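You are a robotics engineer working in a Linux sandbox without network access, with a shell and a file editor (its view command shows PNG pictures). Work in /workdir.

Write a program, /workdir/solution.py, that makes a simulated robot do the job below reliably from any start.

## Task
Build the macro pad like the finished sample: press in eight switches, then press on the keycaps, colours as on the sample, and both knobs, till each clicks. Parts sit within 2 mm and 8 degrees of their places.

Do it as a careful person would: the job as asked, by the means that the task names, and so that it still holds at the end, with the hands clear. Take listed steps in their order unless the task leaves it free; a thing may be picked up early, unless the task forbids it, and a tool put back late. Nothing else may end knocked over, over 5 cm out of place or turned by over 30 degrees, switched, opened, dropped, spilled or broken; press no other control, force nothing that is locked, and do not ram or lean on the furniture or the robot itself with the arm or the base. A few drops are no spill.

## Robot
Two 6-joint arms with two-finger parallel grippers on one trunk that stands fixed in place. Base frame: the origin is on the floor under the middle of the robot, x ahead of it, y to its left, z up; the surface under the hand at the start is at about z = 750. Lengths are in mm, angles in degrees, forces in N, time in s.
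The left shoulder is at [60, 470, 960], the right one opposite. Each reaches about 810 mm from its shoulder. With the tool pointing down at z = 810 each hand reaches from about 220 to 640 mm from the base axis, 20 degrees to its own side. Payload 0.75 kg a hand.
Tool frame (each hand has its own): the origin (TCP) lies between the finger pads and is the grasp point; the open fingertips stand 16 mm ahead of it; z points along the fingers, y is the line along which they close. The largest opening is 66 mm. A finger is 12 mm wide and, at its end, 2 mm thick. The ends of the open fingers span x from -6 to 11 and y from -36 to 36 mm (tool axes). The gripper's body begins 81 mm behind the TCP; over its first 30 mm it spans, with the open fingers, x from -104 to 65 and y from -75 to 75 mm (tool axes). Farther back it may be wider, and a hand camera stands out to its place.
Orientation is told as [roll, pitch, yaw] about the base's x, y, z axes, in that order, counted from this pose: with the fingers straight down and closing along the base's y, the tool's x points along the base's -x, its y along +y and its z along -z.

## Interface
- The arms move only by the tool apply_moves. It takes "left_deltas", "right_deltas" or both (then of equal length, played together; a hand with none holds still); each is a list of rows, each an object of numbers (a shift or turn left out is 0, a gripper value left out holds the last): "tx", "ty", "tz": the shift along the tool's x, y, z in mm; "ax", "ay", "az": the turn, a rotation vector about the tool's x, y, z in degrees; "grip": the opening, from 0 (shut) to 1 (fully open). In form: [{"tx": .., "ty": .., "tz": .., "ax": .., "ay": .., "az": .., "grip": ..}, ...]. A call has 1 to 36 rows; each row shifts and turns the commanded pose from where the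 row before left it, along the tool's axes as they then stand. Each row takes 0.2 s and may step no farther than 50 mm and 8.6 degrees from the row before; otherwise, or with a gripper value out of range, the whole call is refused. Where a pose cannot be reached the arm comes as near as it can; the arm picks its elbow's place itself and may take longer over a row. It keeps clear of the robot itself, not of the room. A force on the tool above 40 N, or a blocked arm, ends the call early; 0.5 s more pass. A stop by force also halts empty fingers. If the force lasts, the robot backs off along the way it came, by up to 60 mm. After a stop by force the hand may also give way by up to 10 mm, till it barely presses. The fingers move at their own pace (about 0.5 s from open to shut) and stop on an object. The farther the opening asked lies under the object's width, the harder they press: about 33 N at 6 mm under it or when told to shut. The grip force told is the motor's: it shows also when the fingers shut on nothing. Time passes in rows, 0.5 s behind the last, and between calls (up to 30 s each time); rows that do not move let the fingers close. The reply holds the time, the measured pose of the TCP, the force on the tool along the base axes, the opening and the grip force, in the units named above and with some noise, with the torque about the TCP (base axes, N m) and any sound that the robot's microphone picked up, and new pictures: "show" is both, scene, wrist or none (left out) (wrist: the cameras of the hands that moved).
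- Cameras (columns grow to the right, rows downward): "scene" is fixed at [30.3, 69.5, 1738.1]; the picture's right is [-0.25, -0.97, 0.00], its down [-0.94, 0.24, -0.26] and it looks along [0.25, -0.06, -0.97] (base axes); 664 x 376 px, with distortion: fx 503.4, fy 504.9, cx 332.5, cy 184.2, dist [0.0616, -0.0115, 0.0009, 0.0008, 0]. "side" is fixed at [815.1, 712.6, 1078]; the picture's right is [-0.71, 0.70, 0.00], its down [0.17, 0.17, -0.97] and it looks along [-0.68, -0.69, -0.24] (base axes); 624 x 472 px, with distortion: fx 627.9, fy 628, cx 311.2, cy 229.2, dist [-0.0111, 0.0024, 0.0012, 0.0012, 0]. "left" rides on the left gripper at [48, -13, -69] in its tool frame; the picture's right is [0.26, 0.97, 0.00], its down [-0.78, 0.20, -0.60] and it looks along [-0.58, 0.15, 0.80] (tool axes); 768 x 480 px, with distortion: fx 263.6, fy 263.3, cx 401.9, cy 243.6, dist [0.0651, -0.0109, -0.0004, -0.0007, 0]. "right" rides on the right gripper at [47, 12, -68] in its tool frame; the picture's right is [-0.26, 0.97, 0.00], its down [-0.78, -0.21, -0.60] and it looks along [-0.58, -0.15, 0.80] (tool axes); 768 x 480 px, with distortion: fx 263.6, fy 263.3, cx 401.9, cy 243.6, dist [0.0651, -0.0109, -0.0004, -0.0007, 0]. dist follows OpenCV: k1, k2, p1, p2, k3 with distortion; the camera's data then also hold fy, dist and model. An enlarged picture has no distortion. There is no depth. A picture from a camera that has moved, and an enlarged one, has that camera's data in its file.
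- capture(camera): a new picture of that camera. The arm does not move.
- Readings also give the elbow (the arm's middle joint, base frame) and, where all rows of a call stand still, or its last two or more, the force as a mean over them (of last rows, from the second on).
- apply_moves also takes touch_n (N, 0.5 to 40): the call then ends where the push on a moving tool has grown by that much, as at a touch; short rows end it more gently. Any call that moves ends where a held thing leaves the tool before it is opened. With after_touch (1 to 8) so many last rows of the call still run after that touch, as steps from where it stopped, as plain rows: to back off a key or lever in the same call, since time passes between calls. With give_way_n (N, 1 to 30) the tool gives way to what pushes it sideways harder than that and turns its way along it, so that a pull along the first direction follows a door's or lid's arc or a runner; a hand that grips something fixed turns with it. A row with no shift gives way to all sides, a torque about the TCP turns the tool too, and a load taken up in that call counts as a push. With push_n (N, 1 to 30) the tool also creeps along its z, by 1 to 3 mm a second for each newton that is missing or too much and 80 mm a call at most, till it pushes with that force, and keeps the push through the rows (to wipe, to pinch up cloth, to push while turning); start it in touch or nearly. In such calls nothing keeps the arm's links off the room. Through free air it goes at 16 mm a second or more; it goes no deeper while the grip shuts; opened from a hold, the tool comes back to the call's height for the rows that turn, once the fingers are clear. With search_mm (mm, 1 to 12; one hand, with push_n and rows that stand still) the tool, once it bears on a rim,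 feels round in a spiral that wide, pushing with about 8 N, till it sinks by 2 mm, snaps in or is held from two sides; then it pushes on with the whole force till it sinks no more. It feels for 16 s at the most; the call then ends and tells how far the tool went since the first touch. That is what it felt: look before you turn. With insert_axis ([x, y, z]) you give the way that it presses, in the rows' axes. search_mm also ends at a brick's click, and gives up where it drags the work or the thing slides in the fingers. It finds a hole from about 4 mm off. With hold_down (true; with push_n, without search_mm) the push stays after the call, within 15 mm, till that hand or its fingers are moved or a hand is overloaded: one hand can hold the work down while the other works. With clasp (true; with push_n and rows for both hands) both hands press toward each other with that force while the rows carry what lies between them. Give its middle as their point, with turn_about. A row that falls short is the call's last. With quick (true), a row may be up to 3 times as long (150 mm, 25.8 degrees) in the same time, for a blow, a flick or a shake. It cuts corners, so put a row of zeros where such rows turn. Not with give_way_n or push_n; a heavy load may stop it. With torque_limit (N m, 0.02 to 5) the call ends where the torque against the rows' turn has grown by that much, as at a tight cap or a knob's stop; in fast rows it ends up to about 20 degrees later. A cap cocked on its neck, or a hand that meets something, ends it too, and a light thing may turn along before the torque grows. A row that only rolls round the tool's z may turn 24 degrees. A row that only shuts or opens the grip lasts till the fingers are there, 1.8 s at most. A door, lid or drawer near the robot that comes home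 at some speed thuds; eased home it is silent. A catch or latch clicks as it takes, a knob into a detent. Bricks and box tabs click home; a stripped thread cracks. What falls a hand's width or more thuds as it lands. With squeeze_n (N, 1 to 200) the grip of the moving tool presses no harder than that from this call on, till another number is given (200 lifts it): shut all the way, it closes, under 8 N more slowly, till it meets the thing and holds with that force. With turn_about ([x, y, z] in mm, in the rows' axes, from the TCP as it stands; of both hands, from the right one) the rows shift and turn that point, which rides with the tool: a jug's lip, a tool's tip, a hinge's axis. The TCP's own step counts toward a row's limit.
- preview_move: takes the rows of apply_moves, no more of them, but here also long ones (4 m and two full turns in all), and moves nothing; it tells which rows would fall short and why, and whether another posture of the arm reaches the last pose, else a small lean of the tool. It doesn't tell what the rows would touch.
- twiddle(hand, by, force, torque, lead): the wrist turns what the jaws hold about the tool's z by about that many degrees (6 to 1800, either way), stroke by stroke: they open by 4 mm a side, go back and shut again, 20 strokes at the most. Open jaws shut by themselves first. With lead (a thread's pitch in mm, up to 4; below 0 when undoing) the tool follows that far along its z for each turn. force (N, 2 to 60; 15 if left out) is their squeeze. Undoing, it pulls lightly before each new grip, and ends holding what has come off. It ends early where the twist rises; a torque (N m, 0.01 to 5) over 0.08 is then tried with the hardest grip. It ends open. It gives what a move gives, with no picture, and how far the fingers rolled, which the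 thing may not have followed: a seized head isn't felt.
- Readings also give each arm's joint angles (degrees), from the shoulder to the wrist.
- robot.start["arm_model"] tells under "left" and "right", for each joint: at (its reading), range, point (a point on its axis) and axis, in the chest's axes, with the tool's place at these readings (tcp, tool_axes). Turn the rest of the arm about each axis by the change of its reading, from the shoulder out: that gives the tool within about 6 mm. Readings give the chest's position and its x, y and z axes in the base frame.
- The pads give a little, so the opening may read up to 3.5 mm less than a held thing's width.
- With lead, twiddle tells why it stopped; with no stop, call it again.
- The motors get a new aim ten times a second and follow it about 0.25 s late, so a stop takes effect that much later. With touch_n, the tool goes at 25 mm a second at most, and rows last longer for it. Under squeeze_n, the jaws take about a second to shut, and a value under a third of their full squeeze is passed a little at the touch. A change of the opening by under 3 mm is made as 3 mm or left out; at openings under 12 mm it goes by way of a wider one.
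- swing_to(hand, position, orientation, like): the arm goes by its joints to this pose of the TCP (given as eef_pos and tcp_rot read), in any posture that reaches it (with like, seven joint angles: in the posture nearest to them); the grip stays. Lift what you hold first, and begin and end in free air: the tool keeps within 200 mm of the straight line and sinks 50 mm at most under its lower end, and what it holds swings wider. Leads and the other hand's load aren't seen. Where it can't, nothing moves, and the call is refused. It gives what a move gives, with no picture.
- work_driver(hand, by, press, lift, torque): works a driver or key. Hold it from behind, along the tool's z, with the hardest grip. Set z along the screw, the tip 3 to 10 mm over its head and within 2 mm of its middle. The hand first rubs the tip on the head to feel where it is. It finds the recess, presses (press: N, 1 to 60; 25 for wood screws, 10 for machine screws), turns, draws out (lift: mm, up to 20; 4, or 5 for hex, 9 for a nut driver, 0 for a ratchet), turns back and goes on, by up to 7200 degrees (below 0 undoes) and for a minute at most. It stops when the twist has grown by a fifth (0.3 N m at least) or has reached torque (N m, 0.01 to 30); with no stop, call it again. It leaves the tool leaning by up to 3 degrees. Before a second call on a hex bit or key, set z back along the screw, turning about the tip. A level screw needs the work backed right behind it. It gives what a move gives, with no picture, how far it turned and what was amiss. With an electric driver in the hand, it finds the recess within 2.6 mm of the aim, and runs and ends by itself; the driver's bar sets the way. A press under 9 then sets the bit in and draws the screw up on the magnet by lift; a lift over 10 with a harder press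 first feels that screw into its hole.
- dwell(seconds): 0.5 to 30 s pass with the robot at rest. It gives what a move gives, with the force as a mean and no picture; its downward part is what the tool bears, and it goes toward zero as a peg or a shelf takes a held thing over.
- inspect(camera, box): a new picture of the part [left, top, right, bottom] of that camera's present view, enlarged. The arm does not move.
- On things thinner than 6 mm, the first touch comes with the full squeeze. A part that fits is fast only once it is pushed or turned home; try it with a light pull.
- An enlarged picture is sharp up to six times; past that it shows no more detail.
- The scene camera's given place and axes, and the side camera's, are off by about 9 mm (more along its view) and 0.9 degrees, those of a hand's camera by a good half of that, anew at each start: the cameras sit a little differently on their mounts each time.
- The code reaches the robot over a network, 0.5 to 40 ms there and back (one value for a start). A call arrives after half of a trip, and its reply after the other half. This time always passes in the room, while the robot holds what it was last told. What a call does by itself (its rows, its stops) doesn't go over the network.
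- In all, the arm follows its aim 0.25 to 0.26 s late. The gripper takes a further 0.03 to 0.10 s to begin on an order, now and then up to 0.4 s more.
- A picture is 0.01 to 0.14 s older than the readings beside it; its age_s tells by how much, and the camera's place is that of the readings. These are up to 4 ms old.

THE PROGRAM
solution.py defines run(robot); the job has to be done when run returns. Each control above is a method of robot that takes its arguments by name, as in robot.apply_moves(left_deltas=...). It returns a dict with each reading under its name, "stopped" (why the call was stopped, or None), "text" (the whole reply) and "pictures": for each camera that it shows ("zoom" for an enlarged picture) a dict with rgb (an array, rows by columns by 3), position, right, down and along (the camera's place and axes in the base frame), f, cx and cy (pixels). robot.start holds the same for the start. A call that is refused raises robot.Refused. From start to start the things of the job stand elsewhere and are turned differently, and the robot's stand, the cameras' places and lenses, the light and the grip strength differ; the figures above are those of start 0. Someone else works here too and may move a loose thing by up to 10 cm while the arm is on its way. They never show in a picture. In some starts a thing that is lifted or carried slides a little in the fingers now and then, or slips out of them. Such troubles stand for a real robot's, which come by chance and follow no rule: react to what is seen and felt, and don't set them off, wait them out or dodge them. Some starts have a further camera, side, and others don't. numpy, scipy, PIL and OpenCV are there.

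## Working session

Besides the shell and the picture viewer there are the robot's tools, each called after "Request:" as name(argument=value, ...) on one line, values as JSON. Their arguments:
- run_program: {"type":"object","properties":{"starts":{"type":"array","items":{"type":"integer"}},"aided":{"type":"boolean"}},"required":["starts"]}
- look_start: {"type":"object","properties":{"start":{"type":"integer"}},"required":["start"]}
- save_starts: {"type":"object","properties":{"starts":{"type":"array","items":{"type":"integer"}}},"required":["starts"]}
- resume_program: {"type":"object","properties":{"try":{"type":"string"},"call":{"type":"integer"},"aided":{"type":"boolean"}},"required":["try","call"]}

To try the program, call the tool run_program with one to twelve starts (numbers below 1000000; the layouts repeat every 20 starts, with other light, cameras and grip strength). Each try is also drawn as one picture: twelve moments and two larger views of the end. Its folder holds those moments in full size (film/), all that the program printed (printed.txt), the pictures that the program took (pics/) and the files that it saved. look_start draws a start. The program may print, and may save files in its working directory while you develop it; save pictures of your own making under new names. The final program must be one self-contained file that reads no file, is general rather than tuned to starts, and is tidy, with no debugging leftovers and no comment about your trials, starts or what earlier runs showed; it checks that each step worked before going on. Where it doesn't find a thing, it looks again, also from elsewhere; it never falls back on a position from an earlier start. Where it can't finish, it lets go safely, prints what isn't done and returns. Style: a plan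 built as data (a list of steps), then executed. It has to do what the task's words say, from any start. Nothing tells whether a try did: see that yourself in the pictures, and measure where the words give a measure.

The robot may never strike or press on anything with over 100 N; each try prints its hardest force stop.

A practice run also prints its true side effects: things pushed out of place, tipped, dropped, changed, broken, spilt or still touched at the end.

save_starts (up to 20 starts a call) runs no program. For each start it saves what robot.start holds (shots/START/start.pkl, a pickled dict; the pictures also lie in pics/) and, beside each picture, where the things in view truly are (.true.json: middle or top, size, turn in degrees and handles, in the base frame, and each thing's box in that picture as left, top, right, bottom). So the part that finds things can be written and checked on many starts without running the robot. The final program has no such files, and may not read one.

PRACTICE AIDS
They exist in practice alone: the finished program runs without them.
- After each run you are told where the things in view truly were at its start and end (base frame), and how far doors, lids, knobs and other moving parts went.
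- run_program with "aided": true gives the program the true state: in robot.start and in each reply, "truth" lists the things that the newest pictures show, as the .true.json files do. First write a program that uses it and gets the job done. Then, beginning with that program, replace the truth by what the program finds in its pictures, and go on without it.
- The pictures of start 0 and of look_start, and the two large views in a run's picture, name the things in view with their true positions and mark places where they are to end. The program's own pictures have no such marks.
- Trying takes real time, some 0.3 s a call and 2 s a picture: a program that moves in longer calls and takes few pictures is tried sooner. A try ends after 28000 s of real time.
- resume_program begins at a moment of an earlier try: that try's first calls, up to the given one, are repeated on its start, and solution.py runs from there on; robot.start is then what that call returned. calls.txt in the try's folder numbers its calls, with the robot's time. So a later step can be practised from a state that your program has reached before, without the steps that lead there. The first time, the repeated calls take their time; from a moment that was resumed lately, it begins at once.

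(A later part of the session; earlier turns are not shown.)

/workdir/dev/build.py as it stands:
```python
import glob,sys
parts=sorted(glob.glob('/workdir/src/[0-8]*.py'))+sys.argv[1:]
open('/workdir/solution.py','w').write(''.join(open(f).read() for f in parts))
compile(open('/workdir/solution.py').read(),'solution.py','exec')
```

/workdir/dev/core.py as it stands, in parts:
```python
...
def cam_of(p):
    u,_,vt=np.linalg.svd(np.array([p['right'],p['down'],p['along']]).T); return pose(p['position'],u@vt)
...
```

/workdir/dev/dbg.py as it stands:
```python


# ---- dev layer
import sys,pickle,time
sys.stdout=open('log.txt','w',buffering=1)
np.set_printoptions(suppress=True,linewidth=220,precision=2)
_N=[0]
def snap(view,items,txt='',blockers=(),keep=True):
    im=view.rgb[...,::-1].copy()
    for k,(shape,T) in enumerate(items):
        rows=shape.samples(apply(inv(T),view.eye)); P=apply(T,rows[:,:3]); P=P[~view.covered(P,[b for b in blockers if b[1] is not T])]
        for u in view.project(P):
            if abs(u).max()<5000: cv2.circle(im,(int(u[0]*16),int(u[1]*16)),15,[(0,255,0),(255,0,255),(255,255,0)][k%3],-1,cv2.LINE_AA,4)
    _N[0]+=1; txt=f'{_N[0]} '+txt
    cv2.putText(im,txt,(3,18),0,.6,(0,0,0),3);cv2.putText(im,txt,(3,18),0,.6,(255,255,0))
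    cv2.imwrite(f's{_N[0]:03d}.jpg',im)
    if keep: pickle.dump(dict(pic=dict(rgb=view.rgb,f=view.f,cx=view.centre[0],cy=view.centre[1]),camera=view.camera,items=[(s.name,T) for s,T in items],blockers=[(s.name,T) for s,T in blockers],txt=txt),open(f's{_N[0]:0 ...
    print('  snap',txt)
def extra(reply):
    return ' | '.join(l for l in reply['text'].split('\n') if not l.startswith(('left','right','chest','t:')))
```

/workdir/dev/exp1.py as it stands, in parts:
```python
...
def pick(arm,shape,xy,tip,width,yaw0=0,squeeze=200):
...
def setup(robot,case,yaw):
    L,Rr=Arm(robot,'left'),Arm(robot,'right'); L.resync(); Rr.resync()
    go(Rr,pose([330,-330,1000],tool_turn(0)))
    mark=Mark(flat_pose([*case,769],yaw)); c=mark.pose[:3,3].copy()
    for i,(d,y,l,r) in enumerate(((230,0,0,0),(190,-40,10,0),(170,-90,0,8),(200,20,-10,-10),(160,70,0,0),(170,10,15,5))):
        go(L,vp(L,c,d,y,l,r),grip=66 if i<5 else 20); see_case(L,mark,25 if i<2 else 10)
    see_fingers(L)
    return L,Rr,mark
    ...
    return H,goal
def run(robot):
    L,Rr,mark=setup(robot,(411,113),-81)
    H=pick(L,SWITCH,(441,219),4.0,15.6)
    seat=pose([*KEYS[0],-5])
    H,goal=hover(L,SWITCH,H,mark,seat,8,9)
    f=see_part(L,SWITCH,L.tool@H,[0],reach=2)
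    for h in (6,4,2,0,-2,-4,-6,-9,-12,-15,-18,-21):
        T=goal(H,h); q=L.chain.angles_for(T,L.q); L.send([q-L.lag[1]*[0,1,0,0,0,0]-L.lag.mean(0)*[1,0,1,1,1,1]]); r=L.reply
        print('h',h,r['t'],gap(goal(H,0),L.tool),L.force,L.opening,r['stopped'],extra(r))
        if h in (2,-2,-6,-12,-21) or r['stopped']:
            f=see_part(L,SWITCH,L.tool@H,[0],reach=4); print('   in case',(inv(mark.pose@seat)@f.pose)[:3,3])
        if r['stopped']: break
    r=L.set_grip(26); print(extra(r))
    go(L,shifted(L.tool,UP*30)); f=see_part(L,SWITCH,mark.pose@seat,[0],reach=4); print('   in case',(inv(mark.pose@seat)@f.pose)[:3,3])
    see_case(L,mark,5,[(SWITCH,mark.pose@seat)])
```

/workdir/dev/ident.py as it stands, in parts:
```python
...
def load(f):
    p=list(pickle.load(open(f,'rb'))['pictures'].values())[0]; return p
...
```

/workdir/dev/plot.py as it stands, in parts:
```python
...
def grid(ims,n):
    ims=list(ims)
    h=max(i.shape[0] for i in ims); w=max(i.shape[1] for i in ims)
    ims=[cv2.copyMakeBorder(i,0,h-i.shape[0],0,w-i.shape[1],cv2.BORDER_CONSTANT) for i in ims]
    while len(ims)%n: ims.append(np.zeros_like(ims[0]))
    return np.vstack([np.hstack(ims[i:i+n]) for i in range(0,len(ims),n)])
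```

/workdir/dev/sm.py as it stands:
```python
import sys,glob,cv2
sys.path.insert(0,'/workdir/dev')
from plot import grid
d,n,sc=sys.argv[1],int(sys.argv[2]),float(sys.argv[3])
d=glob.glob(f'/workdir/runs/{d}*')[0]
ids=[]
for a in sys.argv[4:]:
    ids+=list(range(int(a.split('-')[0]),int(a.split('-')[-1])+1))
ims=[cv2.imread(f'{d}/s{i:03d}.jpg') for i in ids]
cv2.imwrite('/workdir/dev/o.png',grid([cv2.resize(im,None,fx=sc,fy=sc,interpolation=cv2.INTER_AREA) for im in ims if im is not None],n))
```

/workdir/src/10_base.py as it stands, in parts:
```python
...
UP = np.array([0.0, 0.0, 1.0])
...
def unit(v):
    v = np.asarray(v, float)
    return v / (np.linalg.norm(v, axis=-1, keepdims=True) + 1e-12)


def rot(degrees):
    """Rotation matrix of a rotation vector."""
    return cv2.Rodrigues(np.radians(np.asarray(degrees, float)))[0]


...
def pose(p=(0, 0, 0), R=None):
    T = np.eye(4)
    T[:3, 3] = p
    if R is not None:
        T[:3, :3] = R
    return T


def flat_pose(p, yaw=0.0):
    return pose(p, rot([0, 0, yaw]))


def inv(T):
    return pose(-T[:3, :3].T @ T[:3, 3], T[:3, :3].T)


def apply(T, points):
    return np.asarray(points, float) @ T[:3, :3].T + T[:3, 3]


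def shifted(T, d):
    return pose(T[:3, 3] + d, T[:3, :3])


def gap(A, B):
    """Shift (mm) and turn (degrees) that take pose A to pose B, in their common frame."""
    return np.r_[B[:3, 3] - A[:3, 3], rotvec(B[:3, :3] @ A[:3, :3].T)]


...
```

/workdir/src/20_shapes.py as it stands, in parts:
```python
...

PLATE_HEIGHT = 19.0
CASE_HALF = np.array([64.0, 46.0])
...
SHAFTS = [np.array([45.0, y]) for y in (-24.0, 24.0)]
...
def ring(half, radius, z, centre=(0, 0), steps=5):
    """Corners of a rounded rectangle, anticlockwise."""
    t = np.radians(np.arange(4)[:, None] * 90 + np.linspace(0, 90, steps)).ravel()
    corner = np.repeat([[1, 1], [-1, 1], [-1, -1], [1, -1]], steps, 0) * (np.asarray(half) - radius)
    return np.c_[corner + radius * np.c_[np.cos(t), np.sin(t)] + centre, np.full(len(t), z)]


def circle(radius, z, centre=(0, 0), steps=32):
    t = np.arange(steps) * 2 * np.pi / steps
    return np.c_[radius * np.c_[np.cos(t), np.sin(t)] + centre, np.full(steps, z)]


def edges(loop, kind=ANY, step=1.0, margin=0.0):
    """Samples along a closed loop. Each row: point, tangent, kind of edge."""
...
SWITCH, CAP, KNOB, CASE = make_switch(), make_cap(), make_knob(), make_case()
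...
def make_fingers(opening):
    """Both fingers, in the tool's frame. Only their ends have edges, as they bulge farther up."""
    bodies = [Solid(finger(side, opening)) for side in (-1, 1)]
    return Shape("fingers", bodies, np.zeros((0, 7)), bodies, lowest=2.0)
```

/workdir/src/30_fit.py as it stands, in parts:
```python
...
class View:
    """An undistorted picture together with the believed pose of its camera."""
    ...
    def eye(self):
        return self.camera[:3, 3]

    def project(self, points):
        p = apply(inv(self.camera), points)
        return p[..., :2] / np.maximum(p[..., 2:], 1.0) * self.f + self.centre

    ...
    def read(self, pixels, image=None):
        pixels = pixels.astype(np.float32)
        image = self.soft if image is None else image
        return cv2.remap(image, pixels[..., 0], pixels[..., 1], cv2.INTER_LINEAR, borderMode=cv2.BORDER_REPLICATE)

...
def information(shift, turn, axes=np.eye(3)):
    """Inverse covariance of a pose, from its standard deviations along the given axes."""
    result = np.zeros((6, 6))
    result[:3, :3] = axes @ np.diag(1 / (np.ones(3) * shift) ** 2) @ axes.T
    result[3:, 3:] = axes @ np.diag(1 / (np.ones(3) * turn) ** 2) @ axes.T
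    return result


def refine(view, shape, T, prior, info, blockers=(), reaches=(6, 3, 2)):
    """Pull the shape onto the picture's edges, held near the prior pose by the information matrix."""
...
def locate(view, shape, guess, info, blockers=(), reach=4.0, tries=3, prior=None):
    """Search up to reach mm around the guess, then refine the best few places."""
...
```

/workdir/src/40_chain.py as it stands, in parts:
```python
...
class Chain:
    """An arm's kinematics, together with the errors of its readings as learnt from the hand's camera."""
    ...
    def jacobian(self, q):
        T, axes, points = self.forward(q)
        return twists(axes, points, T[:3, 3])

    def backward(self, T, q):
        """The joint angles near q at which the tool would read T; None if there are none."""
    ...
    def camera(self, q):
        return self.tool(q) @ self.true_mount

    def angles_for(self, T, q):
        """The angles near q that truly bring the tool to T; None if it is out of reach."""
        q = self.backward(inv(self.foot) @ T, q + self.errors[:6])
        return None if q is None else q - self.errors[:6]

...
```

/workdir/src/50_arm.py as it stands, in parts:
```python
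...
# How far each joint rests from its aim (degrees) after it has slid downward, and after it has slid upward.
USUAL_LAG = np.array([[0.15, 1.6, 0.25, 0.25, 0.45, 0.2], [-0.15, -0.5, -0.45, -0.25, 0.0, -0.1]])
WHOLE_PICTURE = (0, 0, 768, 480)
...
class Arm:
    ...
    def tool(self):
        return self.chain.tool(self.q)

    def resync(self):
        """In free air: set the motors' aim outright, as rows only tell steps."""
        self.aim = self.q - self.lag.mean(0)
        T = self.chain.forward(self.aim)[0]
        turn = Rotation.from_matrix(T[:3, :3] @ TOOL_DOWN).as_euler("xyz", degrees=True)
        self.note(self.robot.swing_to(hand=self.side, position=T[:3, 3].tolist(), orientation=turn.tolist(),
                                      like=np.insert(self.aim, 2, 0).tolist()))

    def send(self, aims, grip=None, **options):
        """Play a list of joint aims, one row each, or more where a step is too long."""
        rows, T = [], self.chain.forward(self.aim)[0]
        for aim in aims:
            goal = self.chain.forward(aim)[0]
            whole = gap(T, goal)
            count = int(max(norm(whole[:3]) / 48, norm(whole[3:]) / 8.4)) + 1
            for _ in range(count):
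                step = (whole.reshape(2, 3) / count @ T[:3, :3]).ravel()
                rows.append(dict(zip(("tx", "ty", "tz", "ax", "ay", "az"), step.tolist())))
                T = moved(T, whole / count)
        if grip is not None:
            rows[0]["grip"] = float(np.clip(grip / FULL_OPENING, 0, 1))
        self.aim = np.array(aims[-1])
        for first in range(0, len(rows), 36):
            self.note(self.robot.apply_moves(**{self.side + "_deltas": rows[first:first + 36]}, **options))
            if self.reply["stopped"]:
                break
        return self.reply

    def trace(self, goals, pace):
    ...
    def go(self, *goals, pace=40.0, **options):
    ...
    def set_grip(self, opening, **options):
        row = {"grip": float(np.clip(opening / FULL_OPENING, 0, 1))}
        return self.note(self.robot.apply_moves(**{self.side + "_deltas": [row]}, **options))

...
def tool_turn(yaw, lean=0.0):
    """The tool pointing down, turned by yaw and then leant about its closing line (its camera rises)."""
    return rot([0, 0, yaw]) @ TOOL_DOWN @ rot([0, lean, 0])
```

View /workdir/dev/o.png

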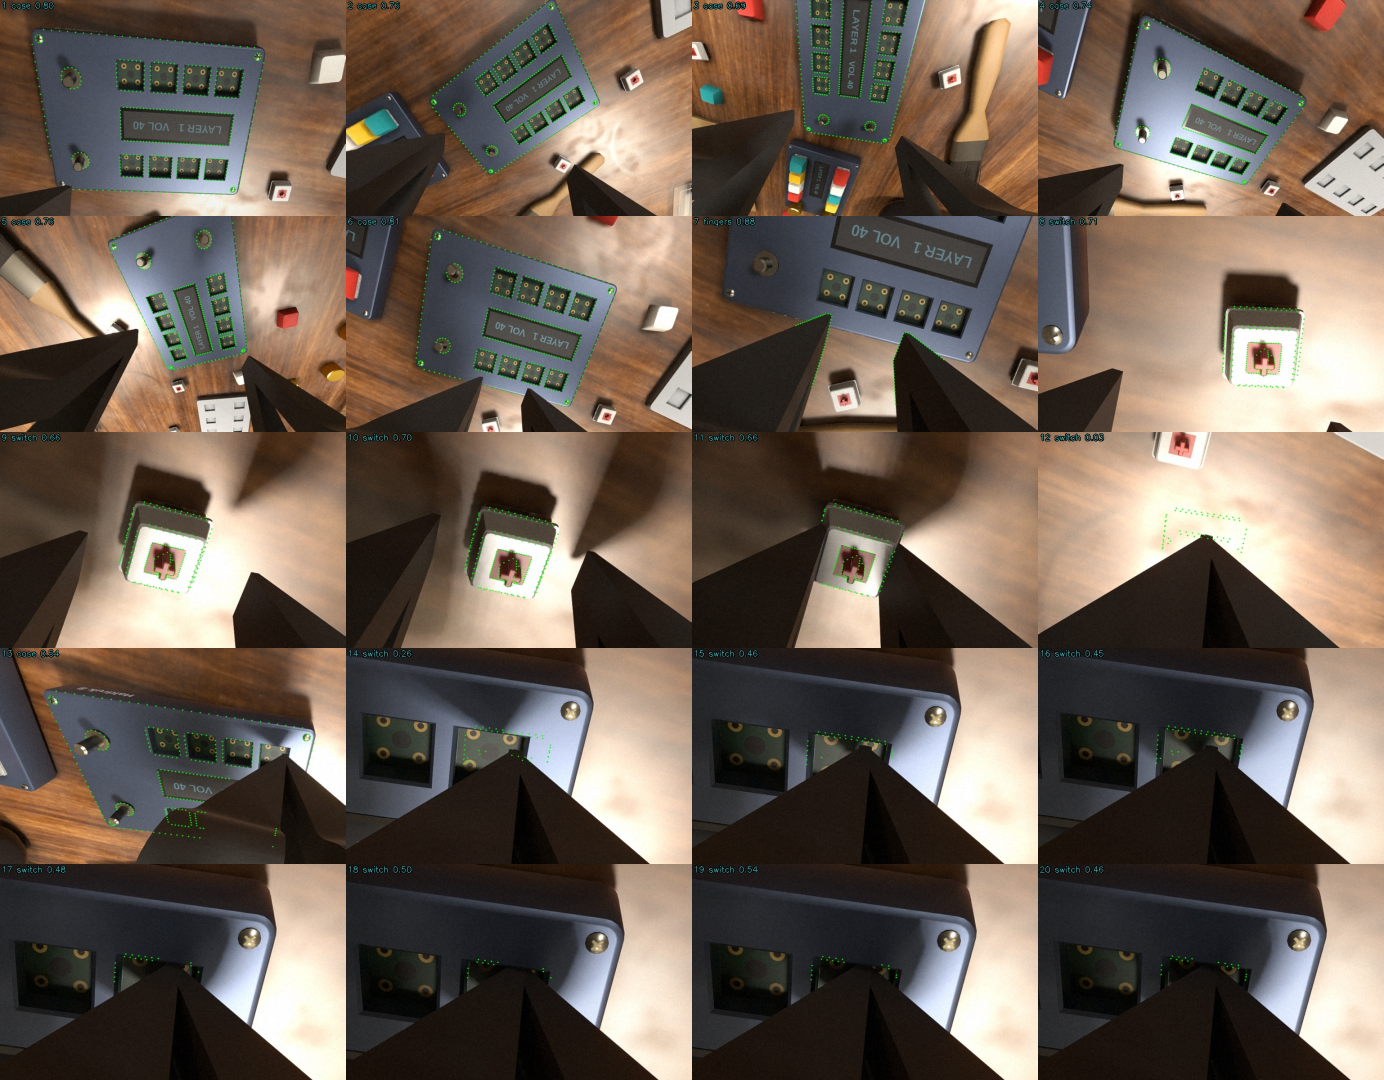

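```bash
cd /workdir/dev; ls ../runs/008_start0/pics | grep png | head -20; cat ../runs/008_start0/pics/005_zoom.json; cat > t2.py <<'E'
from core import *
import json
fs=sorted(glob.glob('../runs/008_start0/pics/*zoom.png'))
L=[l for l in open('../runs/008_start0/log.txt')]
st=pickle.load(open('../shots/0/start.pkl','rb')); ch=Chain(st,'left')
ch.errors=np.array([0,-0.12,0.54,-3.49,1.03,0.89,0.83,-4.95,-4.65,0.22,0.24,-0.24,0,0,3.46,0.35,0.01,0])
C=flat_pose([413,123.3,769],-79.2); ims=[]
parts={'sw':(SWITCH,flat_pose([439.4,230.2,752],12.3)),'sw2':(SWITCH,flat_pose([495,144,752],39)),'cap':(CAP,flat_pose([355,223,751],-71))}
rays={k:[] for k in parts}
for f in fs[:6]:
    p=json.load(open(f[:-3]+'json')); p['rgb']=cv2.imread(f)[...,::-1].copy()
    q=ch.backward(cam_of(p)@inv(ch.mount),ch.at); v=View(p,ch.camera(q))
    fit=locate(v,CASE,C,information(3,1),reach=5); fit=refine(v,CASE,fit.pose,fit.pose,information(10,5))
    print(gap(C,fit.pose),fit.score)
    v.camera=C@inv(fit.pose)@v.camera; it=[]
    for k,(s,T) in parts.items():
        try:
            g=locate(v,s,T,information(5,[1,1,5]),reach=6,tries=4); g=refine(v,s,g.pose,g.pose,information(10,[1,1,5]))
        except Lost: continue
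        print('   ',k,round(g.score,2),g.count,g.pose[:3,3]); it.append((s,g.pose))
        if g.score>.5 and g.count>60: rays[k].append((v.eye,unit(apply(g.pose,[0,0,10])-v.eye)))
for k,r in rays.items():
    if len(r)>1:
        A=sum(np.eye(3)-np.outer(d,d) for e,d in r); b=sum((np.eye(3)-np.outer(d,d))@e for e,d in r); print(k,len(r),np.linalg.solve(A,b)-[0,0,10])
E
python3 t2.py
```

```text
000_left.png
000_right.png
000_scene.png
000_side.png
006_zoom.png
008_zoom.png
010_zoom.png
013_zoom.png
015_zoom.png
017_zoom.png
018_zoom.png
021_zoom.png
023_zoom.png
027_zoom.png
030_zoom.png
032_zoom.png
034_zoom.png
035_zoom.png
042_zoom.png
047_zoom.png
[ 0.51 -0.   -0.2  -0.04  0.04 -0.12] 0.796462907863581
    sw 0.68 188 [439.11 228.85 753.5 ]
    cap 0.84 131 [355.93 222.01 753.3 ]
[ 0.11  0.11 -0.29  0.03  0.24 -0.11] 0.7651930799780358
    sw 0.71 190 [439.26 228.33 754.64]
    sw2 0.69 194 [493.43 144.7  754.75]
[ 0.1   0.24  0.09  0.07 -0.12 -0.33] 0.6880934309172283
    sw2 0.73 196 [493.86 145.04 753.86]
[-0.01  0.4   0.24  0.09 -0.01 -0.07] 0.744339525565752
    sw 0.75 185 [438.11 226.31 755.25]
    sw2 0.56 197 [491.82 142.96 755.78]
    cap 0.87 152 [355.96 221.35 753.16]
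[ 0.09  0.22 -0.03 -0.15 -0.2   0.01] 0.7560995289672525
    sw 0.76 187 [438.84 224.66 757.46]
    sw2 0.3 215 [499.76 148.67 741.96]
    cap 0.51 156 [363.94 220.53 756.87]
[-0.09  0.06  0.02 -0.11 -0.1  -0.28] 0.7946922753290857
    sw 0.72 194 [439.34 227.29 755.7 ]
    sw2 0.7 138 [493.54 144.65 754.34]
    cap 0.78 156 [356.11 223.03 751.88]
sw 5 [440.02 229.95 751.68]
sw2 4 [494.99 144.92 751.73]
cap 4 [357.32 225.   749.69]cat: ../runs/008_start0/pics/005_zoom.json: No such file or directory
```

```bash
cd /workdir/dev; cat > t3.py <<'E'
from core import *
ims=[]
V=[]
for n in ('sw1','sw2'):
    p=pickle.load(open(f'../runs/004_start0/{n}.pkl','rb'))['pictures']['zoom']; v=View(p,cam_of(p))
    T={'sw1':pose([438.85,224.22,751.5],rot([-1.88,1.57,13.37])),'sw2':pose([441.39,227.87,753.37],rot([-.15,1.4,13.63]))}[n]; V.append((v,T))
for n in (10,11):
    d=pickle.load(open(f'../runs/008_start0/s{n:03d}.pkl','rb')); V.append((View(d['pic'],d['camera']),d['items'][0][1]))
for v,T in V:
    c=v.project(apply(T,[0,0,6])).astype(int); r=170
    im=(255*(v.rgb[...,::-1]/255.)**.45).astype(np.uint8)
    im=cv2.copyMakeBorder(im,200,200,200,200,0)
    im=cv2.resize(im[c[1]+200-r:c[1]+200+r,c[0]+200-r:c[0]+200+r],None,fx=1.6,fy=1.6,interpolation=cv2.INTER_CUBIC)
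    for z,col in ((0,(0,255,0)),(-1.7,(255,0,255))):
        for u in (v.project(apply(T,edges(ring(6.9,.5,z),step=2)[:,:3]))-c+r+.5)*1.6: cv2.circle(im,(int(u[0]),int(u[1])),1,col,-1)
    ims.append(im)
cv2.imwrite('o.png',grid(ims,2))
E
python3 t3.py
```

```text
(no output)
```

View /workdir/dev/o.png

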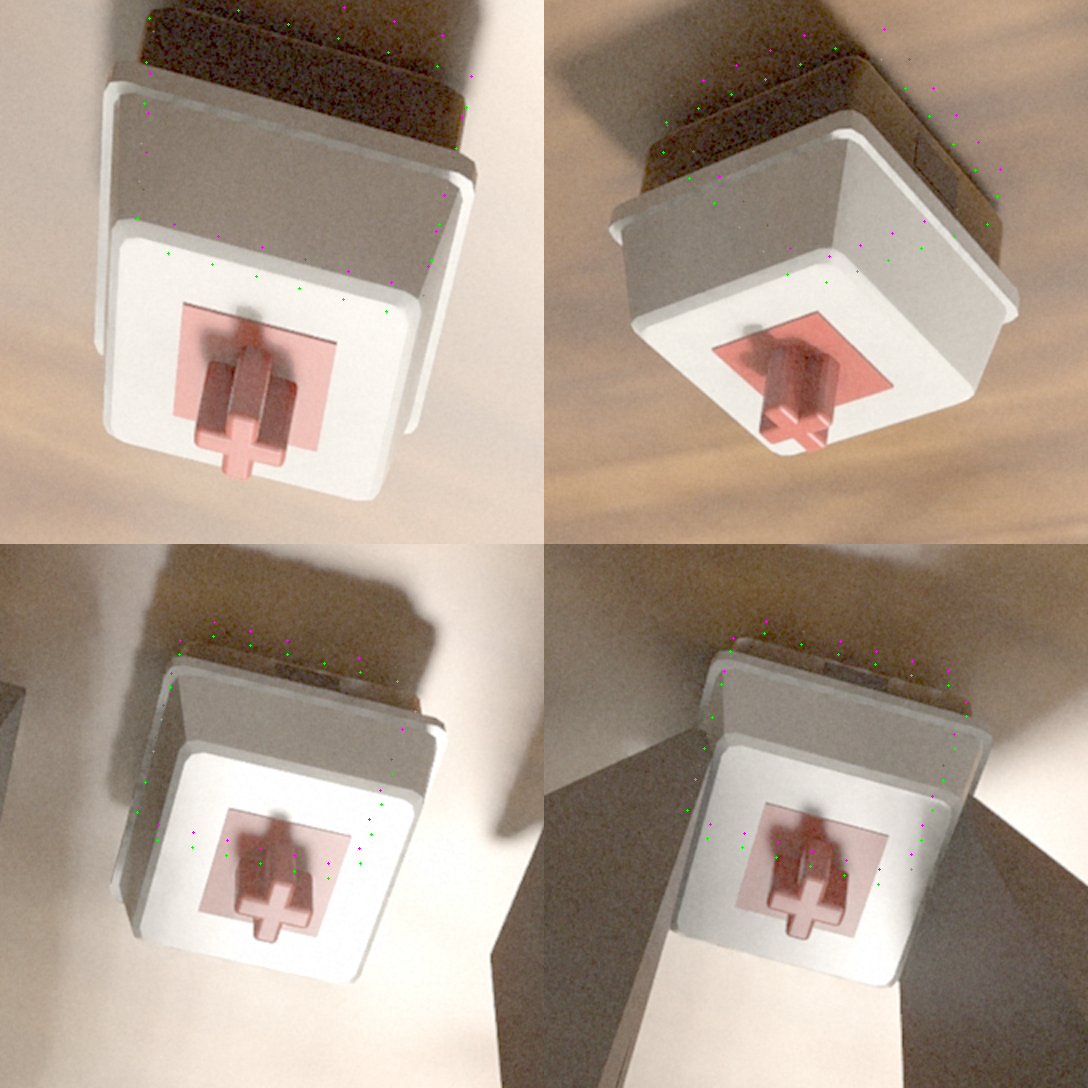

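```bash
cd /workdir/dev; sed -i 's/g.score>.5 and/g.score>.65 and/' t2.py; python3 t2.py | tail -3; cat > t4.py <<'E'
from core import *
import json
fs=sorted(glob.glob('../runs/008_start0/pics/*zoom.png'))
st=pickle.load(open('../shots/0/start.pkl','rb')); ch=Chain(st,'left')
ch.errors=np.array([0,-0.12,0.54,-3.49,1.03,0.89,0.83,-4.95,-4.65,0.22,0.24,-0.24,0,0,3.46,0.35,0.01,0])
C=flat_pose([413,123.3,769],-79.2); ims=[]
for f in [fs[12],fs[-1]]:
    p=json.load(open(f[:-3]+'json')); p['rgb']=cv2.imread(f)[...,::-1].copy()
    q=ch.backward(cam_of(p)@inv(ch.mount),ch.at); v=View(p,ch.camera(q))
    b=[(make_fingers(0),ch.tool(q))]
    fit=locate(v,CASE,C,information(3,1),b,reach=5); fit=refine(v,CASE,fit.pose,fit.pose,information(10,5),b)
    im=cv2.resize((255*(v.rgb[...,::-1]/255.)**.45).astype(np.uint8),None,fx=1.7,fy=1.7,interpolation=cv2.INTER_CUBIC)
    for z,col in ((0,(0,255,0)),(-17,(255,0,255)),(-19,(0,255,255))):
        for u in (v.project(apply(fit.pose,edges(ring(CASE_HALF,4,z),step=4)[:,:3]))+.5)*1.7: cv2.circle(im,(int(u[0]),int(u[1])),1,col,-1)
    for c in SHAFTS:
      for u in (v.project(apply(fit.pose,circle(2.4,12,c,10)))+.5)*1.7: cv2.circle(im,(int(u[0]),int(u[1])),1,(0,0,255),-1)
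    ims.append(im[:560])
cv2.imwrite('o.png',grid(ims,1))
E
python3 t4.py
```

```text
sw 5 [440.02 229.95 751.68]
sw2 3 [494.94 144.91 751.85]
cap 3 [355.98 223.06 751.52]
```

View /workdir/dev/o.png

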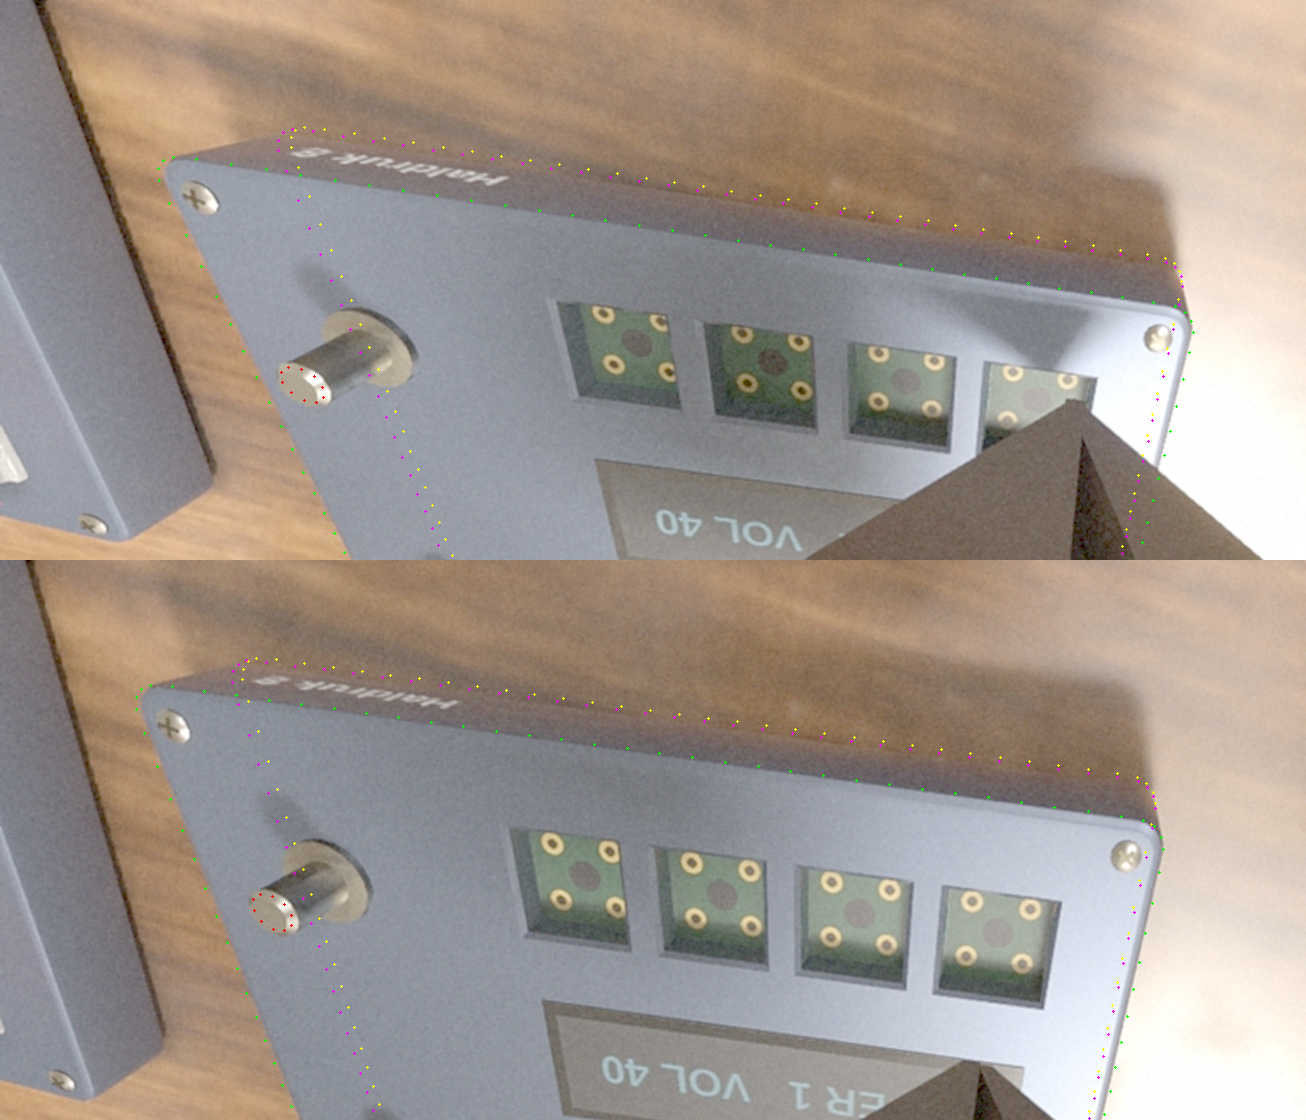

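```bash
cd /workdir; python3 - <<'E'
s=open('src/50_arm.py').read()
s=s.replace("np.array([[0.15, 1.6, 0.25, 0.25, 0.45, 0.2], [-0.15, -0.5, -0.45, -0.25, 0.0, -0.1]])","np.array([[0.25, 2.7, 0.9, 0.25, 0.4, 0.35], [-0.1, 0.15, -0.25, -0.3, -0.25, -0.1]])")
s=s.replace('''            if self.reply["stopped"]:
                break
''','''            if self.reply["stopped"]:
                self.aim = self.q.copy()
                break
''')
open('src/50_arm.py','w').write(s)
s=open('src/20_shapes.py').read().replace('PLATE_HEIGHT = 19.0','PLATE_HEIGHT = 17.5'); open('src/20_shapes.py','w').write(s)
s=open('dev/exp1.py').read()
s=s[:s.index('def run(')].replace('flat_pose([*case,769],yaw)','flat_pose([*case,750+PLATE_HEIGHT],yaw)')
open('dev/explib.py','w').write(s)
E
cat > dev/exp2.py <<'E'
def touch(L,p,yaw,tag):
    R=tool_turn(yaw); G=pose(np.array(p)+UP*16,R)
    go(L,shifted(G,UP*40),shifted(G,UP*4),grip=0); log=[]
    for h in (2,0,-2,-4,-7,-10,-13,-16):
        q=L.chain.angles_for(shifted(G,UP*h),L.q); L.send([q-L.lag[1]*[0,1,0,0,0,0]-L.lag.mean(0)*[1,0,1,1,1,1]]*3); r=L.reply
        F=np.array(r['left_mean force']); J=L.chain.jacobian(L.q); tau=J[:3].T@F*180/np.pi/1000+J[3:].T@r['left_torque']
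        print(tag,h,gap(G,L.tool),F,'lag',L.q-L.aim,'tau',tau,r['stopped'])
        if r['stopped']: break
    go(L,shifted(G,UP*40))
def run(robot):
    L,Rr,mark=setup(robot,(411,113),-81)
    touch(L,apply(mark.pose,[-20,41,0]),9,'plate')
    touch(L,[*apply(mark.pose,[-20,-80,0])[:2],750],9,'desk')
    for xy,tip,sq in (((441,229),3.5,12),((467,334),3.5,200),((310,362),4.7,12),((248,288),2.0,200)):
        print('=====',xy,tip,sq)
        H=pick(L,SWITCH,xy,tip,15.6,squeeze=sq)
        if L.opening>5:
            T=L.tool; go(L,shifted(T,UP*-50),shifted(T,UP*-60),pace=15); L.set_grip(30)
        else: L.resync()
        go(L,shifted(L.tool,UP*50))
E
python3 dev/build.py dev/dbg.py dev/explib.py dev/exp2.py
```

```text
(no output)
```

Request:
run_program(starts=[0])

```text
start 0: the program ran to its end; ended at 91 s after 91 calls; force stops 0; side effects: none; picture: runs/009_start0/film.png
truly, at the start (base frame, mm): macro pad case middle [411.0, 113.0, 765.0], turned -81.0 degrees; key switch middle [257.0, 90.0, 758.0], turned 14.0 degrees; red blank keycap middle [359.0, -159.0, 755.0], turned 97.0 degrees; key switch middle [248.0, 283.0, 758.0], turned -62.0 degrees; white blank keycap middle [293.0, -94.0, 760.0], turned -177.0 degrees; key switch middle [467.0, 324.0, 758.0], turned 106.0 degrees; teal blank keycap middle [286.0, -225.0, 755.0], turned 29.0 degrees; key switch middle [494.0, 133.0, 758.0], turned 38.0 degrees; yellow blank keycap middle [290.0, 239.0, 755.0], turned 11.0 degrees; key switch middle [441.0, 219.0, 758.0], turned 11.0 degrees; teal blank keycap middle [260.0, 46.0, 755.0], turned 174.0 degrees; key switch middle [310.0, 357.0, 758.0], turned 115.0 degrees; yellow blank keycap middle [351.0, -203.0,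 755.0], turned -147.0 degrees; key switch middle [256.0, 432.0, 758.0], turned 20.0 degrees; white blank keycap middle [357.0, 214.0, 755.0], turned -72.0 degrees; key switch middle [226.0, 379.0, 758.0], turned 21.0 degrees
truly, at the end (base frame, mm): macro pad case middle [412.0, 113.0, 765.0], turned -81.0 degrees; key switch middle [257.0, 90.0, 758.0], turned 14.0 degrees; red blank keycap middle [359.0, -159.0, 755.0], turned 97.0 degrees; key switch middle [247.0, 282.0, 758.0], turned -60.0 degrees; white blank keycap middle [293.0, -94.0, 760.0], turned -177.0 degrees; key switch middle [467.0, 324.0, 758.0], turned 105.0 degrees; teal blank keycap middle [286.0, -225.0, 755.0], turned 29.0 degrees; key switch middle [494.0, 133.0, 758.0], turned 38.0 degrees; yellow blank keycap middle [290.0, 239.0, 755.0], turned 11.0 degrees; key switch middle [442.0, 218.0, 758.0], turned 11.0 degrees; teal blank keycap middle [260.0, 46.0, 755.0], turned 174.0 degrees; key switch middle [307.0, 356.0, 758.0], turned 116.0 degrees; yellow blank keycap middle [351.0, -203.0, 755.0], turned -147.0 degrees; key switch middle [256.0, 432.0, 758.0], turned 20.0 degrees; white blank keycap middle [357.0, 214.0, 755.0], turned -72.0 degrees; key switch middle [226.0, 379.0, 758.0], turned 21.0 degrees
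```

```bash
cd /workdir; cut -c1-230 runs/009_start0/log.txt | grep -v snap | tail -n +20; python3 dev/sm.py 009 5 0.36 8-27
```

```text
fingers 0.8774669195726474 86 [ 0.22 -0.22 -0.62 -0.36 -0.16  0.23] [0.07 0.07 0.2  0.23 0.23 0.17]
   errors [-0.   -0.09  0.67 -3.4   1.07  1.06  0.78 -5.06 -4.5   0.16  0.25 -0.26  0.    0.    1.65  0.29 -0.14  0.  ]
go  t=20.3 z=786.4 err [ 0.02 -0.01 -1.09  0.24 -0.01  0.12] lag [-0.09  0.45 -0.58 -0.03  0.67  0.16] F [ 1.9 -2.5  2.7] op 0.0 None 
plate 2 [ 0.76 -1.15  1.94 -0.14 -0.26  0.  ] [-1.64  1.38  2.26] lag [ 0.09  0.46  0.09 -0.02 -0.06  0.16] tau [ 0.03 -0.6   0.34 -0.01  0.6  -0.01] None
plate 0 [ 1.63 -1.48  1.82 -0.31 -0.48 -0.01] [ 1.33 -0.99  2.77] lag [ 0.06  0.24  0.09 -0.03 -0.13  0.12] tau [-0.04 -1.51 -1.12  0.01 -0.15 -0.01] None
plate -2 [ 1.52 -1.68  0.62 -0.31 -0.48 -0.02] [ 1.77 -1.66  2.95] lag [ 0.09  0.16  0.07 -0.03 -0.03  0.14] tau [ 0.01 -1.75 -1.46  0.08 -0.33  0.06] None
plate -4 [ 1.51 -1.48 -0.07 -0.31 -0.47 -0.03] [-2.88  1.83  7.27] lag [ 0.07 -0.    0.1  -0.03  0.1   0.11] tau [ 0.29 -2.94 -0.53  0.1   0.82 -0.03] None
plate -7 [ 1.79 -1.6  -0.19 -0.4  -0.58 -0.13] [-0.94  1.25 13.97] lag [ 0.05 -0.35  0.13 -0.03  0.28 -0.01] tau [-0.12 -6.48 -2.74  0.07  0.62 -0.02] None
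plate -10 [ 1.9  -1.69 -0.19 -0.4  -0.57 -0.23] [-3.05  2.44 16.12] lag [ 0.05 -0.65  0.04 -0.02  0.67 -0.11] tau [ 0.14 -7.15 -2.46  0.12  1.09 -0.04] None
plate -13 [ 2.37 -2.11 -0.02 -0.58 -0.69 -0.34] [-5.33  3.98 18.56] lag [ 0.03 -1.01  0.05  0.06  0.82 -0.28] tau [ 0.35 -7.9  -2.11  0.16  1.65 -0.09] None
plate -16 [ 3.25 -2.64 -0.15 -0.75 -0.91 -0.36] [-7.39  5.86 20.16] lag [ 0.01 -1.32  0.03  0.05  0.87 -0.31] tau [ 0.29 -8.23 -1.54  0.12  2.2  -0.08] None
go  t=30.6 z=824.8 err [ 2.2  -1.29  1.29 -0.02 -0.35  0.17] lag [ 0.13  3.11  0.35  0.02 -0.17  0.05] F [-0.4  0.2 -5.2] op 0.0 None 
go  t=32.6 z=768.8 err [-0.31 -0.4  -1.16 -0.2   0.08 -0.16] lag [-0.13  0.51 -0.46  0.04  0.35 -0.26] F [0.8 0.2 3.6] op 0.0 None 
desk 2 [-0.71  0.52  2.07 -0.02  0.21 -0.16] [-4.08  5.51  2.17] lag [-0.03  0.4   0.14  0.38  0.18 -0.21] tau [-0.05  0.18  2.12 -0.05  1.19  0.01] None
desk 0 [-1.11  0.93 -0.09  0.16  0.34 -0.16] [-3.13  4.16  3.03] lag [-0.02  0.45  0.09  0.37  0.41 -0.2 ] tau [-0.03 -0.17  1.6   0.01  1.19  0.04] None
desk -2 [-0.93  0.71 -0.5   0.07  0.23 -0.17] [-2.86  3.59  5.13] lag [-0.01  0.22  0.14  0.32  0.45 -0.16] tau [ 0.04 -1.32  0.78  0.04  0.96  0.01] None
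desk -4 [-0.83  0.61 -0.6   0.07  0.23 -0.17] [-5.64  6.24  9.26] lag [-0.01 -0.01  0.1   0.32  0.72 -0.16] tau [ 0.32 -2.5   1.32  0.09  1.62  0.01] None
desk -7 [-0.83  0.61 -0.6   0.07  0.23 -0.17] [-5.47  5.58 14.77] lag [-0.01 -0.41  0.1   0.32  1.12 -0.16] tau [ 0.43 -4.73  0.17  0.13  1.8   0.02] None
desk -10 [-0.92  0.41 -0.5   0.07  0.23 -0.17] [-7.2   8.37 21.11] lag [ 0.01 -0.81  0.08  0.31  1.53 -0.13] tau [ 0.31 -6.82  0.17  0.08  2.51  0.02] None
desk -13 [-0.85  0.31 -0.62 -0.03  0.22 -0.17] [-7.57  9.35 28.21] lag [-0.01 -1.21  0.14  0.38  1.8  -0.2 ] tau [ 0.2  -9.63 -0.87  0.09  2.81  0.01] None
desk -16 [-0.85  0.31 -0.71 -0.03  0.22 -0.17] [-11.37  13.42  32.04] lag [-0.02 -1.61  0.16  0.38  2.17 -0.2 ] tau [  0.43 -10.22   0.56   0.15   3.93   0.04] None
go  t=42.9 z=808.7 err [-0.15  0.07  2.72 -0.14 -0.3  -0.22] lag [ 0.1   2.57  0.76  0.12 -0.26 -0.07] F [-0.6  1.1 -4.8] op 0.0 None 
===== (441, 229) 3.5 12
go view t=45.1 z=823.1 err [ 1.28  0.82  1.78 -0.18 -0.32 -0.11] lag [-0.01  0.18  0.8  -0.06  0.19  0.11] F [-7.2  4.3  1.2] op 30.1 None 
switch 0.7375948763507387 [438.75 230.29 751.47] [ 0.13 -0.16 12.6 ] moved [-2.25  1.29  1.47  0.13 -0.16 12.6 ]
go hover t=46.6 z=786.3 err [-0.28  0.24  1.32 -0.09 -0.17 -0.19] lag [ 0.02  0.17 -0.21 -0.07  0.29 -0.22] F [ 2.1 -0.8  4.4] op 30.1 None 
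switch 0.6942979033375875 [438.61 230.17 750.74] [ 0.28  0.09 12.68] moved [-0.14 -0.12 -0.73  0.13  0.26  0.08]
go down t=47.8 z=770.7 err [ 0.28 -0.44  0.43 -0.17 -0.03 -0.26] lag [-0.1   0.22  0.75  0.12  0.28 -0.46] F [-7.6  4.5  2.8] op 30.1 None 
switch 0.687080271501757 [438.53 230.22 750.6 ] [ 0.16  0.12 12.65] moved [-0.08  0.04 -0.14 -0.13  0.01 -0.04]
in tool [0.23 0.59 0.52 0.   0.   0.  ]
closed 15.0 9.6 
switch 0.7134880876153566 [438.75 228.73 751.26] [-0.    0.17 12.73] moved [ 0.23 -1.49  0.66 -0.17  0.04  0.08]
go lift t=51.0 z=830.8 err [1.54 0.18 0.21 0.1  0.07 0.07] lag [-0.06  2.95  0.31  0.11  0.1  -0.34] F [-0.6  0.4 -5.5] op 15.0 None 
switch 0.6528422694492728 [440.19 228.82 811.64] [-0.1  -0.08 12.71] moved [-0.08 -0.12  0.16 -0.17 -0.33 -0.08]
held [ 4.53 -0.1  19.2 ] [0.09 0.08 0.09]
go  t=52.7 z=770.9 err [-0.38  0.21  0.01  0.04 -0.04 -0.2 ] lag [-0.1   0.16 -0.15 -0.    0.21  0.06] F [ 1.7 -1.2  2. ] op 15.0 None 
go  t=55.0 z=820.7 err [-0.02 -0.06  1.48 -0.08 -0.2   0.12] lag [-0.01  2.61  0.6   0.09 -0.09 -0.17] F [-0.1  1.  -4.4] op 30.1 None 
===== (467, 334) 3.5 200
go view t=56.5 z=821.2 err [ 0.78 -0.65 -0.07  0.16 -0.01 -0.45] lag [ 0.09  1.48 -0.48 -0.07  0.39 -0.11] F [ 5.7 -2.3 -1.4] op 30.1 None 
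switch 0.7044072763520631 [462.68 335.57 752.04] [ 0.11 -0.1  17.03] moved [-4.32  1.57  2.04  0.11 -0.1  17.03]
go hover t=58.2 z=785.0 err [-1.01 -0.48 -0.51  0.05 -0.09 -0.08] lag [ 0.17  0.1  -0.11 -0.04  0.07 -0.08] F [ 2.2 -1.3  3.2] op 30.1 None 
switch 0.6226970667709932 [462.48 335.04 751.5 ] [-0.1  -0.05 16.97] moved [-0.2  -0.52 -0.54 -0.21  0.03 -0.06]
go down t=59.4 z=770.4 err [-0.61  0.4  -0.55  0.14  0.08 -0.  ] lag [ 0.02  0.16  0.63 -0.08  0.16  0.09] F [-8.2  2.3  3.1] op 30.1 None 
go fix t=60.1 z=771.2 err [ 0.57 -0.12  0.21 -0.02 -0.06 -0.1 ] lag [ 0.01  2.55  0.51  0.07  0.08 -0.15] F [-1.8  0.  -4. ] op 30.1 None 
switch 0.6462422571038385 [462.65 334.97 752.13] [-0.06 -0.41 17.  ] moved [ 0.17 -0.08  0.63  0.1  -0.35  0.03]
in tool [ 0.48  0.24 -0.03  0.    0.    0.  ]
closed 14.3 33.4 
switch 0.6792622735694912 [462.85 334.68 752.57] [-0.28 -0.5  16.89] moved [ 0.2  -0.29  0.44 -0.21 -0.13 -0.12]
go lift t=62.3 z=831.8 err [-0.26  0.76 -0.31  0.15 -0.13 -0.07] lag [ 0.05  2.61  0.75 -0.1  -0.28 -0.16] F [-0.4  0.4 -5.1] op 14.3 None 
switch 0.5533057936891996 [462.49 335.57 812.03] [-0.23  0.68 17.15] moved [-0.14  0.07 -0.22 -0.27  1.3   0.34]
held [ 4.01 -0.07 20.01] [-0.08  1.1   0.3 ]
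go  t=64.3 z=772.2 err [-0.06 -0.24  0.13 -0.11  0.03 -0.19] lag [-0.14  0.13 -0.19  0.21  0.17 -0.51] F [-0.5 -0.8  2.9] op 14.3 None 
go  t=66.3 z=821.9 err [0.95 0.24 1.26 0.03 0.05 0.14] lag [-0.02  2.64  0.37 -0.04  0.14 -0.1 ] F [-1.2  1.  -5.3] op 30.4 None 
===== (310, 362) 4.7 12
go view t=68.3 z=825.7 err [ 4.75  1.48  4.47 -0.4  -0.77  0.26] lag [-0.87  1.95 -0.56  0.17  0.36 -0.69] F [ 7.2 -2.  -3.6] op 30.4 None 
switch 0.7641576517384212 [304.59 365.98 751.96] [ 0.17  0.   26.54] moved [-5.41  3.98  1.96  0.17  0.   26.54]
go hover t=70.2 z=787.2 err [ 0.15  0.08  0.51  0.14  0.1  -0.29] lag [-0.03  0.11 -0.59 -0.05  0.63 -0.48] F [ 2.  -1.3  3.4] op 30.4 None 
switch 0.6737773688441 [304.59 366.14 751.29] [ 0.37  0.09 26.68] moved [ 0.    0.16 -0.67  0.17  0.13  0.14]
go down t=71.4 z=772.6 err [ 0.47  0.43  0.56  0.08 -0.02 -0.14] lag [-0.01  0.03 -0.62 -0.03  0.7  -0.49] F [ 2.8 -1.2  4.3] op 30.4 None 
switch 0.6512599853473947 [304.7  366.12 750.9 ] [ 0.57 -0.08 26.71] moved [ 0.11 -0.01 -0.38  0.23 -0.12  0.04]
in tool [ 0.44 -0.21  0.83  0.    0.    0.  ]
closed 15.0 10.1 
switch 0.6876882783284408 [304.33 366.53 751.8 ] [ 0.  -0.2 26.8] moved [-0.37  0.4   0.9  -0.52 -0.24  0.08]
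go lift t=74.7 z=833.7 err [ 0.11 -0.22  2.08 -0.09 -0.32  0.44] lag [ 0.07  1.65  0.55 -0.09  0.13  0.32] F [-0.7  0.2 -6.4] op 15.0 None 
switch 0.6441359431688408 [304.77 366.1  813.95] [-0.41 -0.14 27.4 ] moved [ 0.2  -0.16  0.08 -0.32  0.28  0.16]
held [ 3.44 -0.08 20.08] [-0.15  0.24  0.03]
go  t=76.5 z=773.5 err [-2.51 -1.81 -0.58 -0.12 -0.17 -0.26] lag [-0.11 -0.08 -0.11  0.13  0.09 -0.33] F [ 2.3 -0.4  3.6] op 15.0 None 
go  t=78.6 z=821.9 err [-1.01 -0.12 -0.66 -0.07  0.06 -0.23] lag [ 0.05  1.81  0.72  0.08 -0.07 -0.15] F [-0.8 -0.3 -6.9] op 30.1 None 
===== (248, 288) 2.0 200
go view t=80.3 z=821.8 err [ 0.83 -0.63  0.53 -0.28 -0.16  0.57] lag [-0.37 -0.14  0.07  0.07  0.06 -0.16] F [1.3 0.5 4.3] op 30.1 None 
switch 0.7306739159789677 [244.25 290.23 751.68] [ 0.15 -0.19 29.57] moved [-3.75  2.23  1.68  0.15 -0.19 29.57]
go hover t=82.2 z=783.4 err [-0.01  0.4  -0.31 -0.09  0.26 -0.16] lag [-0.31 -0.03 -0.28  0.54  0.19 -1.04] F [ 1.6 -1.7  3.1] op 30.1 None 
switch 0.6320655840520686 [244.19 290.83 750.72] [ 0.41  0.2  29.97] moved [-0.06  0.6  -0.96  0.15  0.44  0.4 ]
go down t=83.4 z=768.7 err [-0.52  0.67 -0.01  0.14  0.33 -0.25] lag [-0.47 -0.01 -0.34  0.2   0.54 -0.68] F [1.2 0.5 3.6] op 30.1 None 
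go fix t=84.2 z=768.8 err [ 0.56 -0.61  0.05 -0.15 -0.19 -0.16] lag [-0.4   1.75 -0.32  0.08  0.2  -0.6 ] F [ 5.6 -4.1 -4.8] op 30.1 None 
go fix t=84.9 z=768.7 err [ 0.36 -0.39 -0.05 -0.11 -0.06  0.24] lag [-0.08  0.67  0.16  0.18 -0.14 -0.42] F [-1.1  0.  -2. ] op 30.1 None 
switch 0.6248992207695724 [244.25 290.69 751.92] [ 0.81 -0.09 29.91] moved [ 0.06 -0.14  1.2   0.45 -0.18 -0.06]
in tool [ 0.18  0.66 -0.96  0.    0.    0.  ]
closed 14.3 33.2 
switch 0.6408210267039354 [244.05 290.51 751.97] [ 0.13 -0.26 31.07] moved [-0.2  -0.18  0.05 -0.61 -0.34  1.16]
go lift t=87.0 z=829.5 err [ 0.71 -0.77  0.76 -0.16 -0.13  0.31] lag [-0.    1.71  0.56  0.14 -0.12 -0.2 ] F [-0.8  0.6 -6.2] op 14.3 None 
switch 0.6142963587031031 [244.82 289.79 812.8 ] [-0.18  0.35 31.45] moved [ 0.    0.11  0.07 -0.28  0.62  0.07]
held [ 3.48 -0.   17.14] [0.33 0.31 1.08]
go  t=88.8 z=769.8 err [-0.42  0.01 -0.1   0.11 -0.01 -0.26] lag [-0.29 -0.01 -0.3  -0.1   0.3  -0.22] F [ 0.9 -0.7  4.4] op 14.3 None 
go  t=90.9 z=818.4 err [ 0.75  0.55 -0.77 -0.   -0.06  0.16] lag [-0.16  1.89  0.62  0.06 -0.34 -0.24] F [-1.8  0.1 -6.6] op 30.4 None 
```

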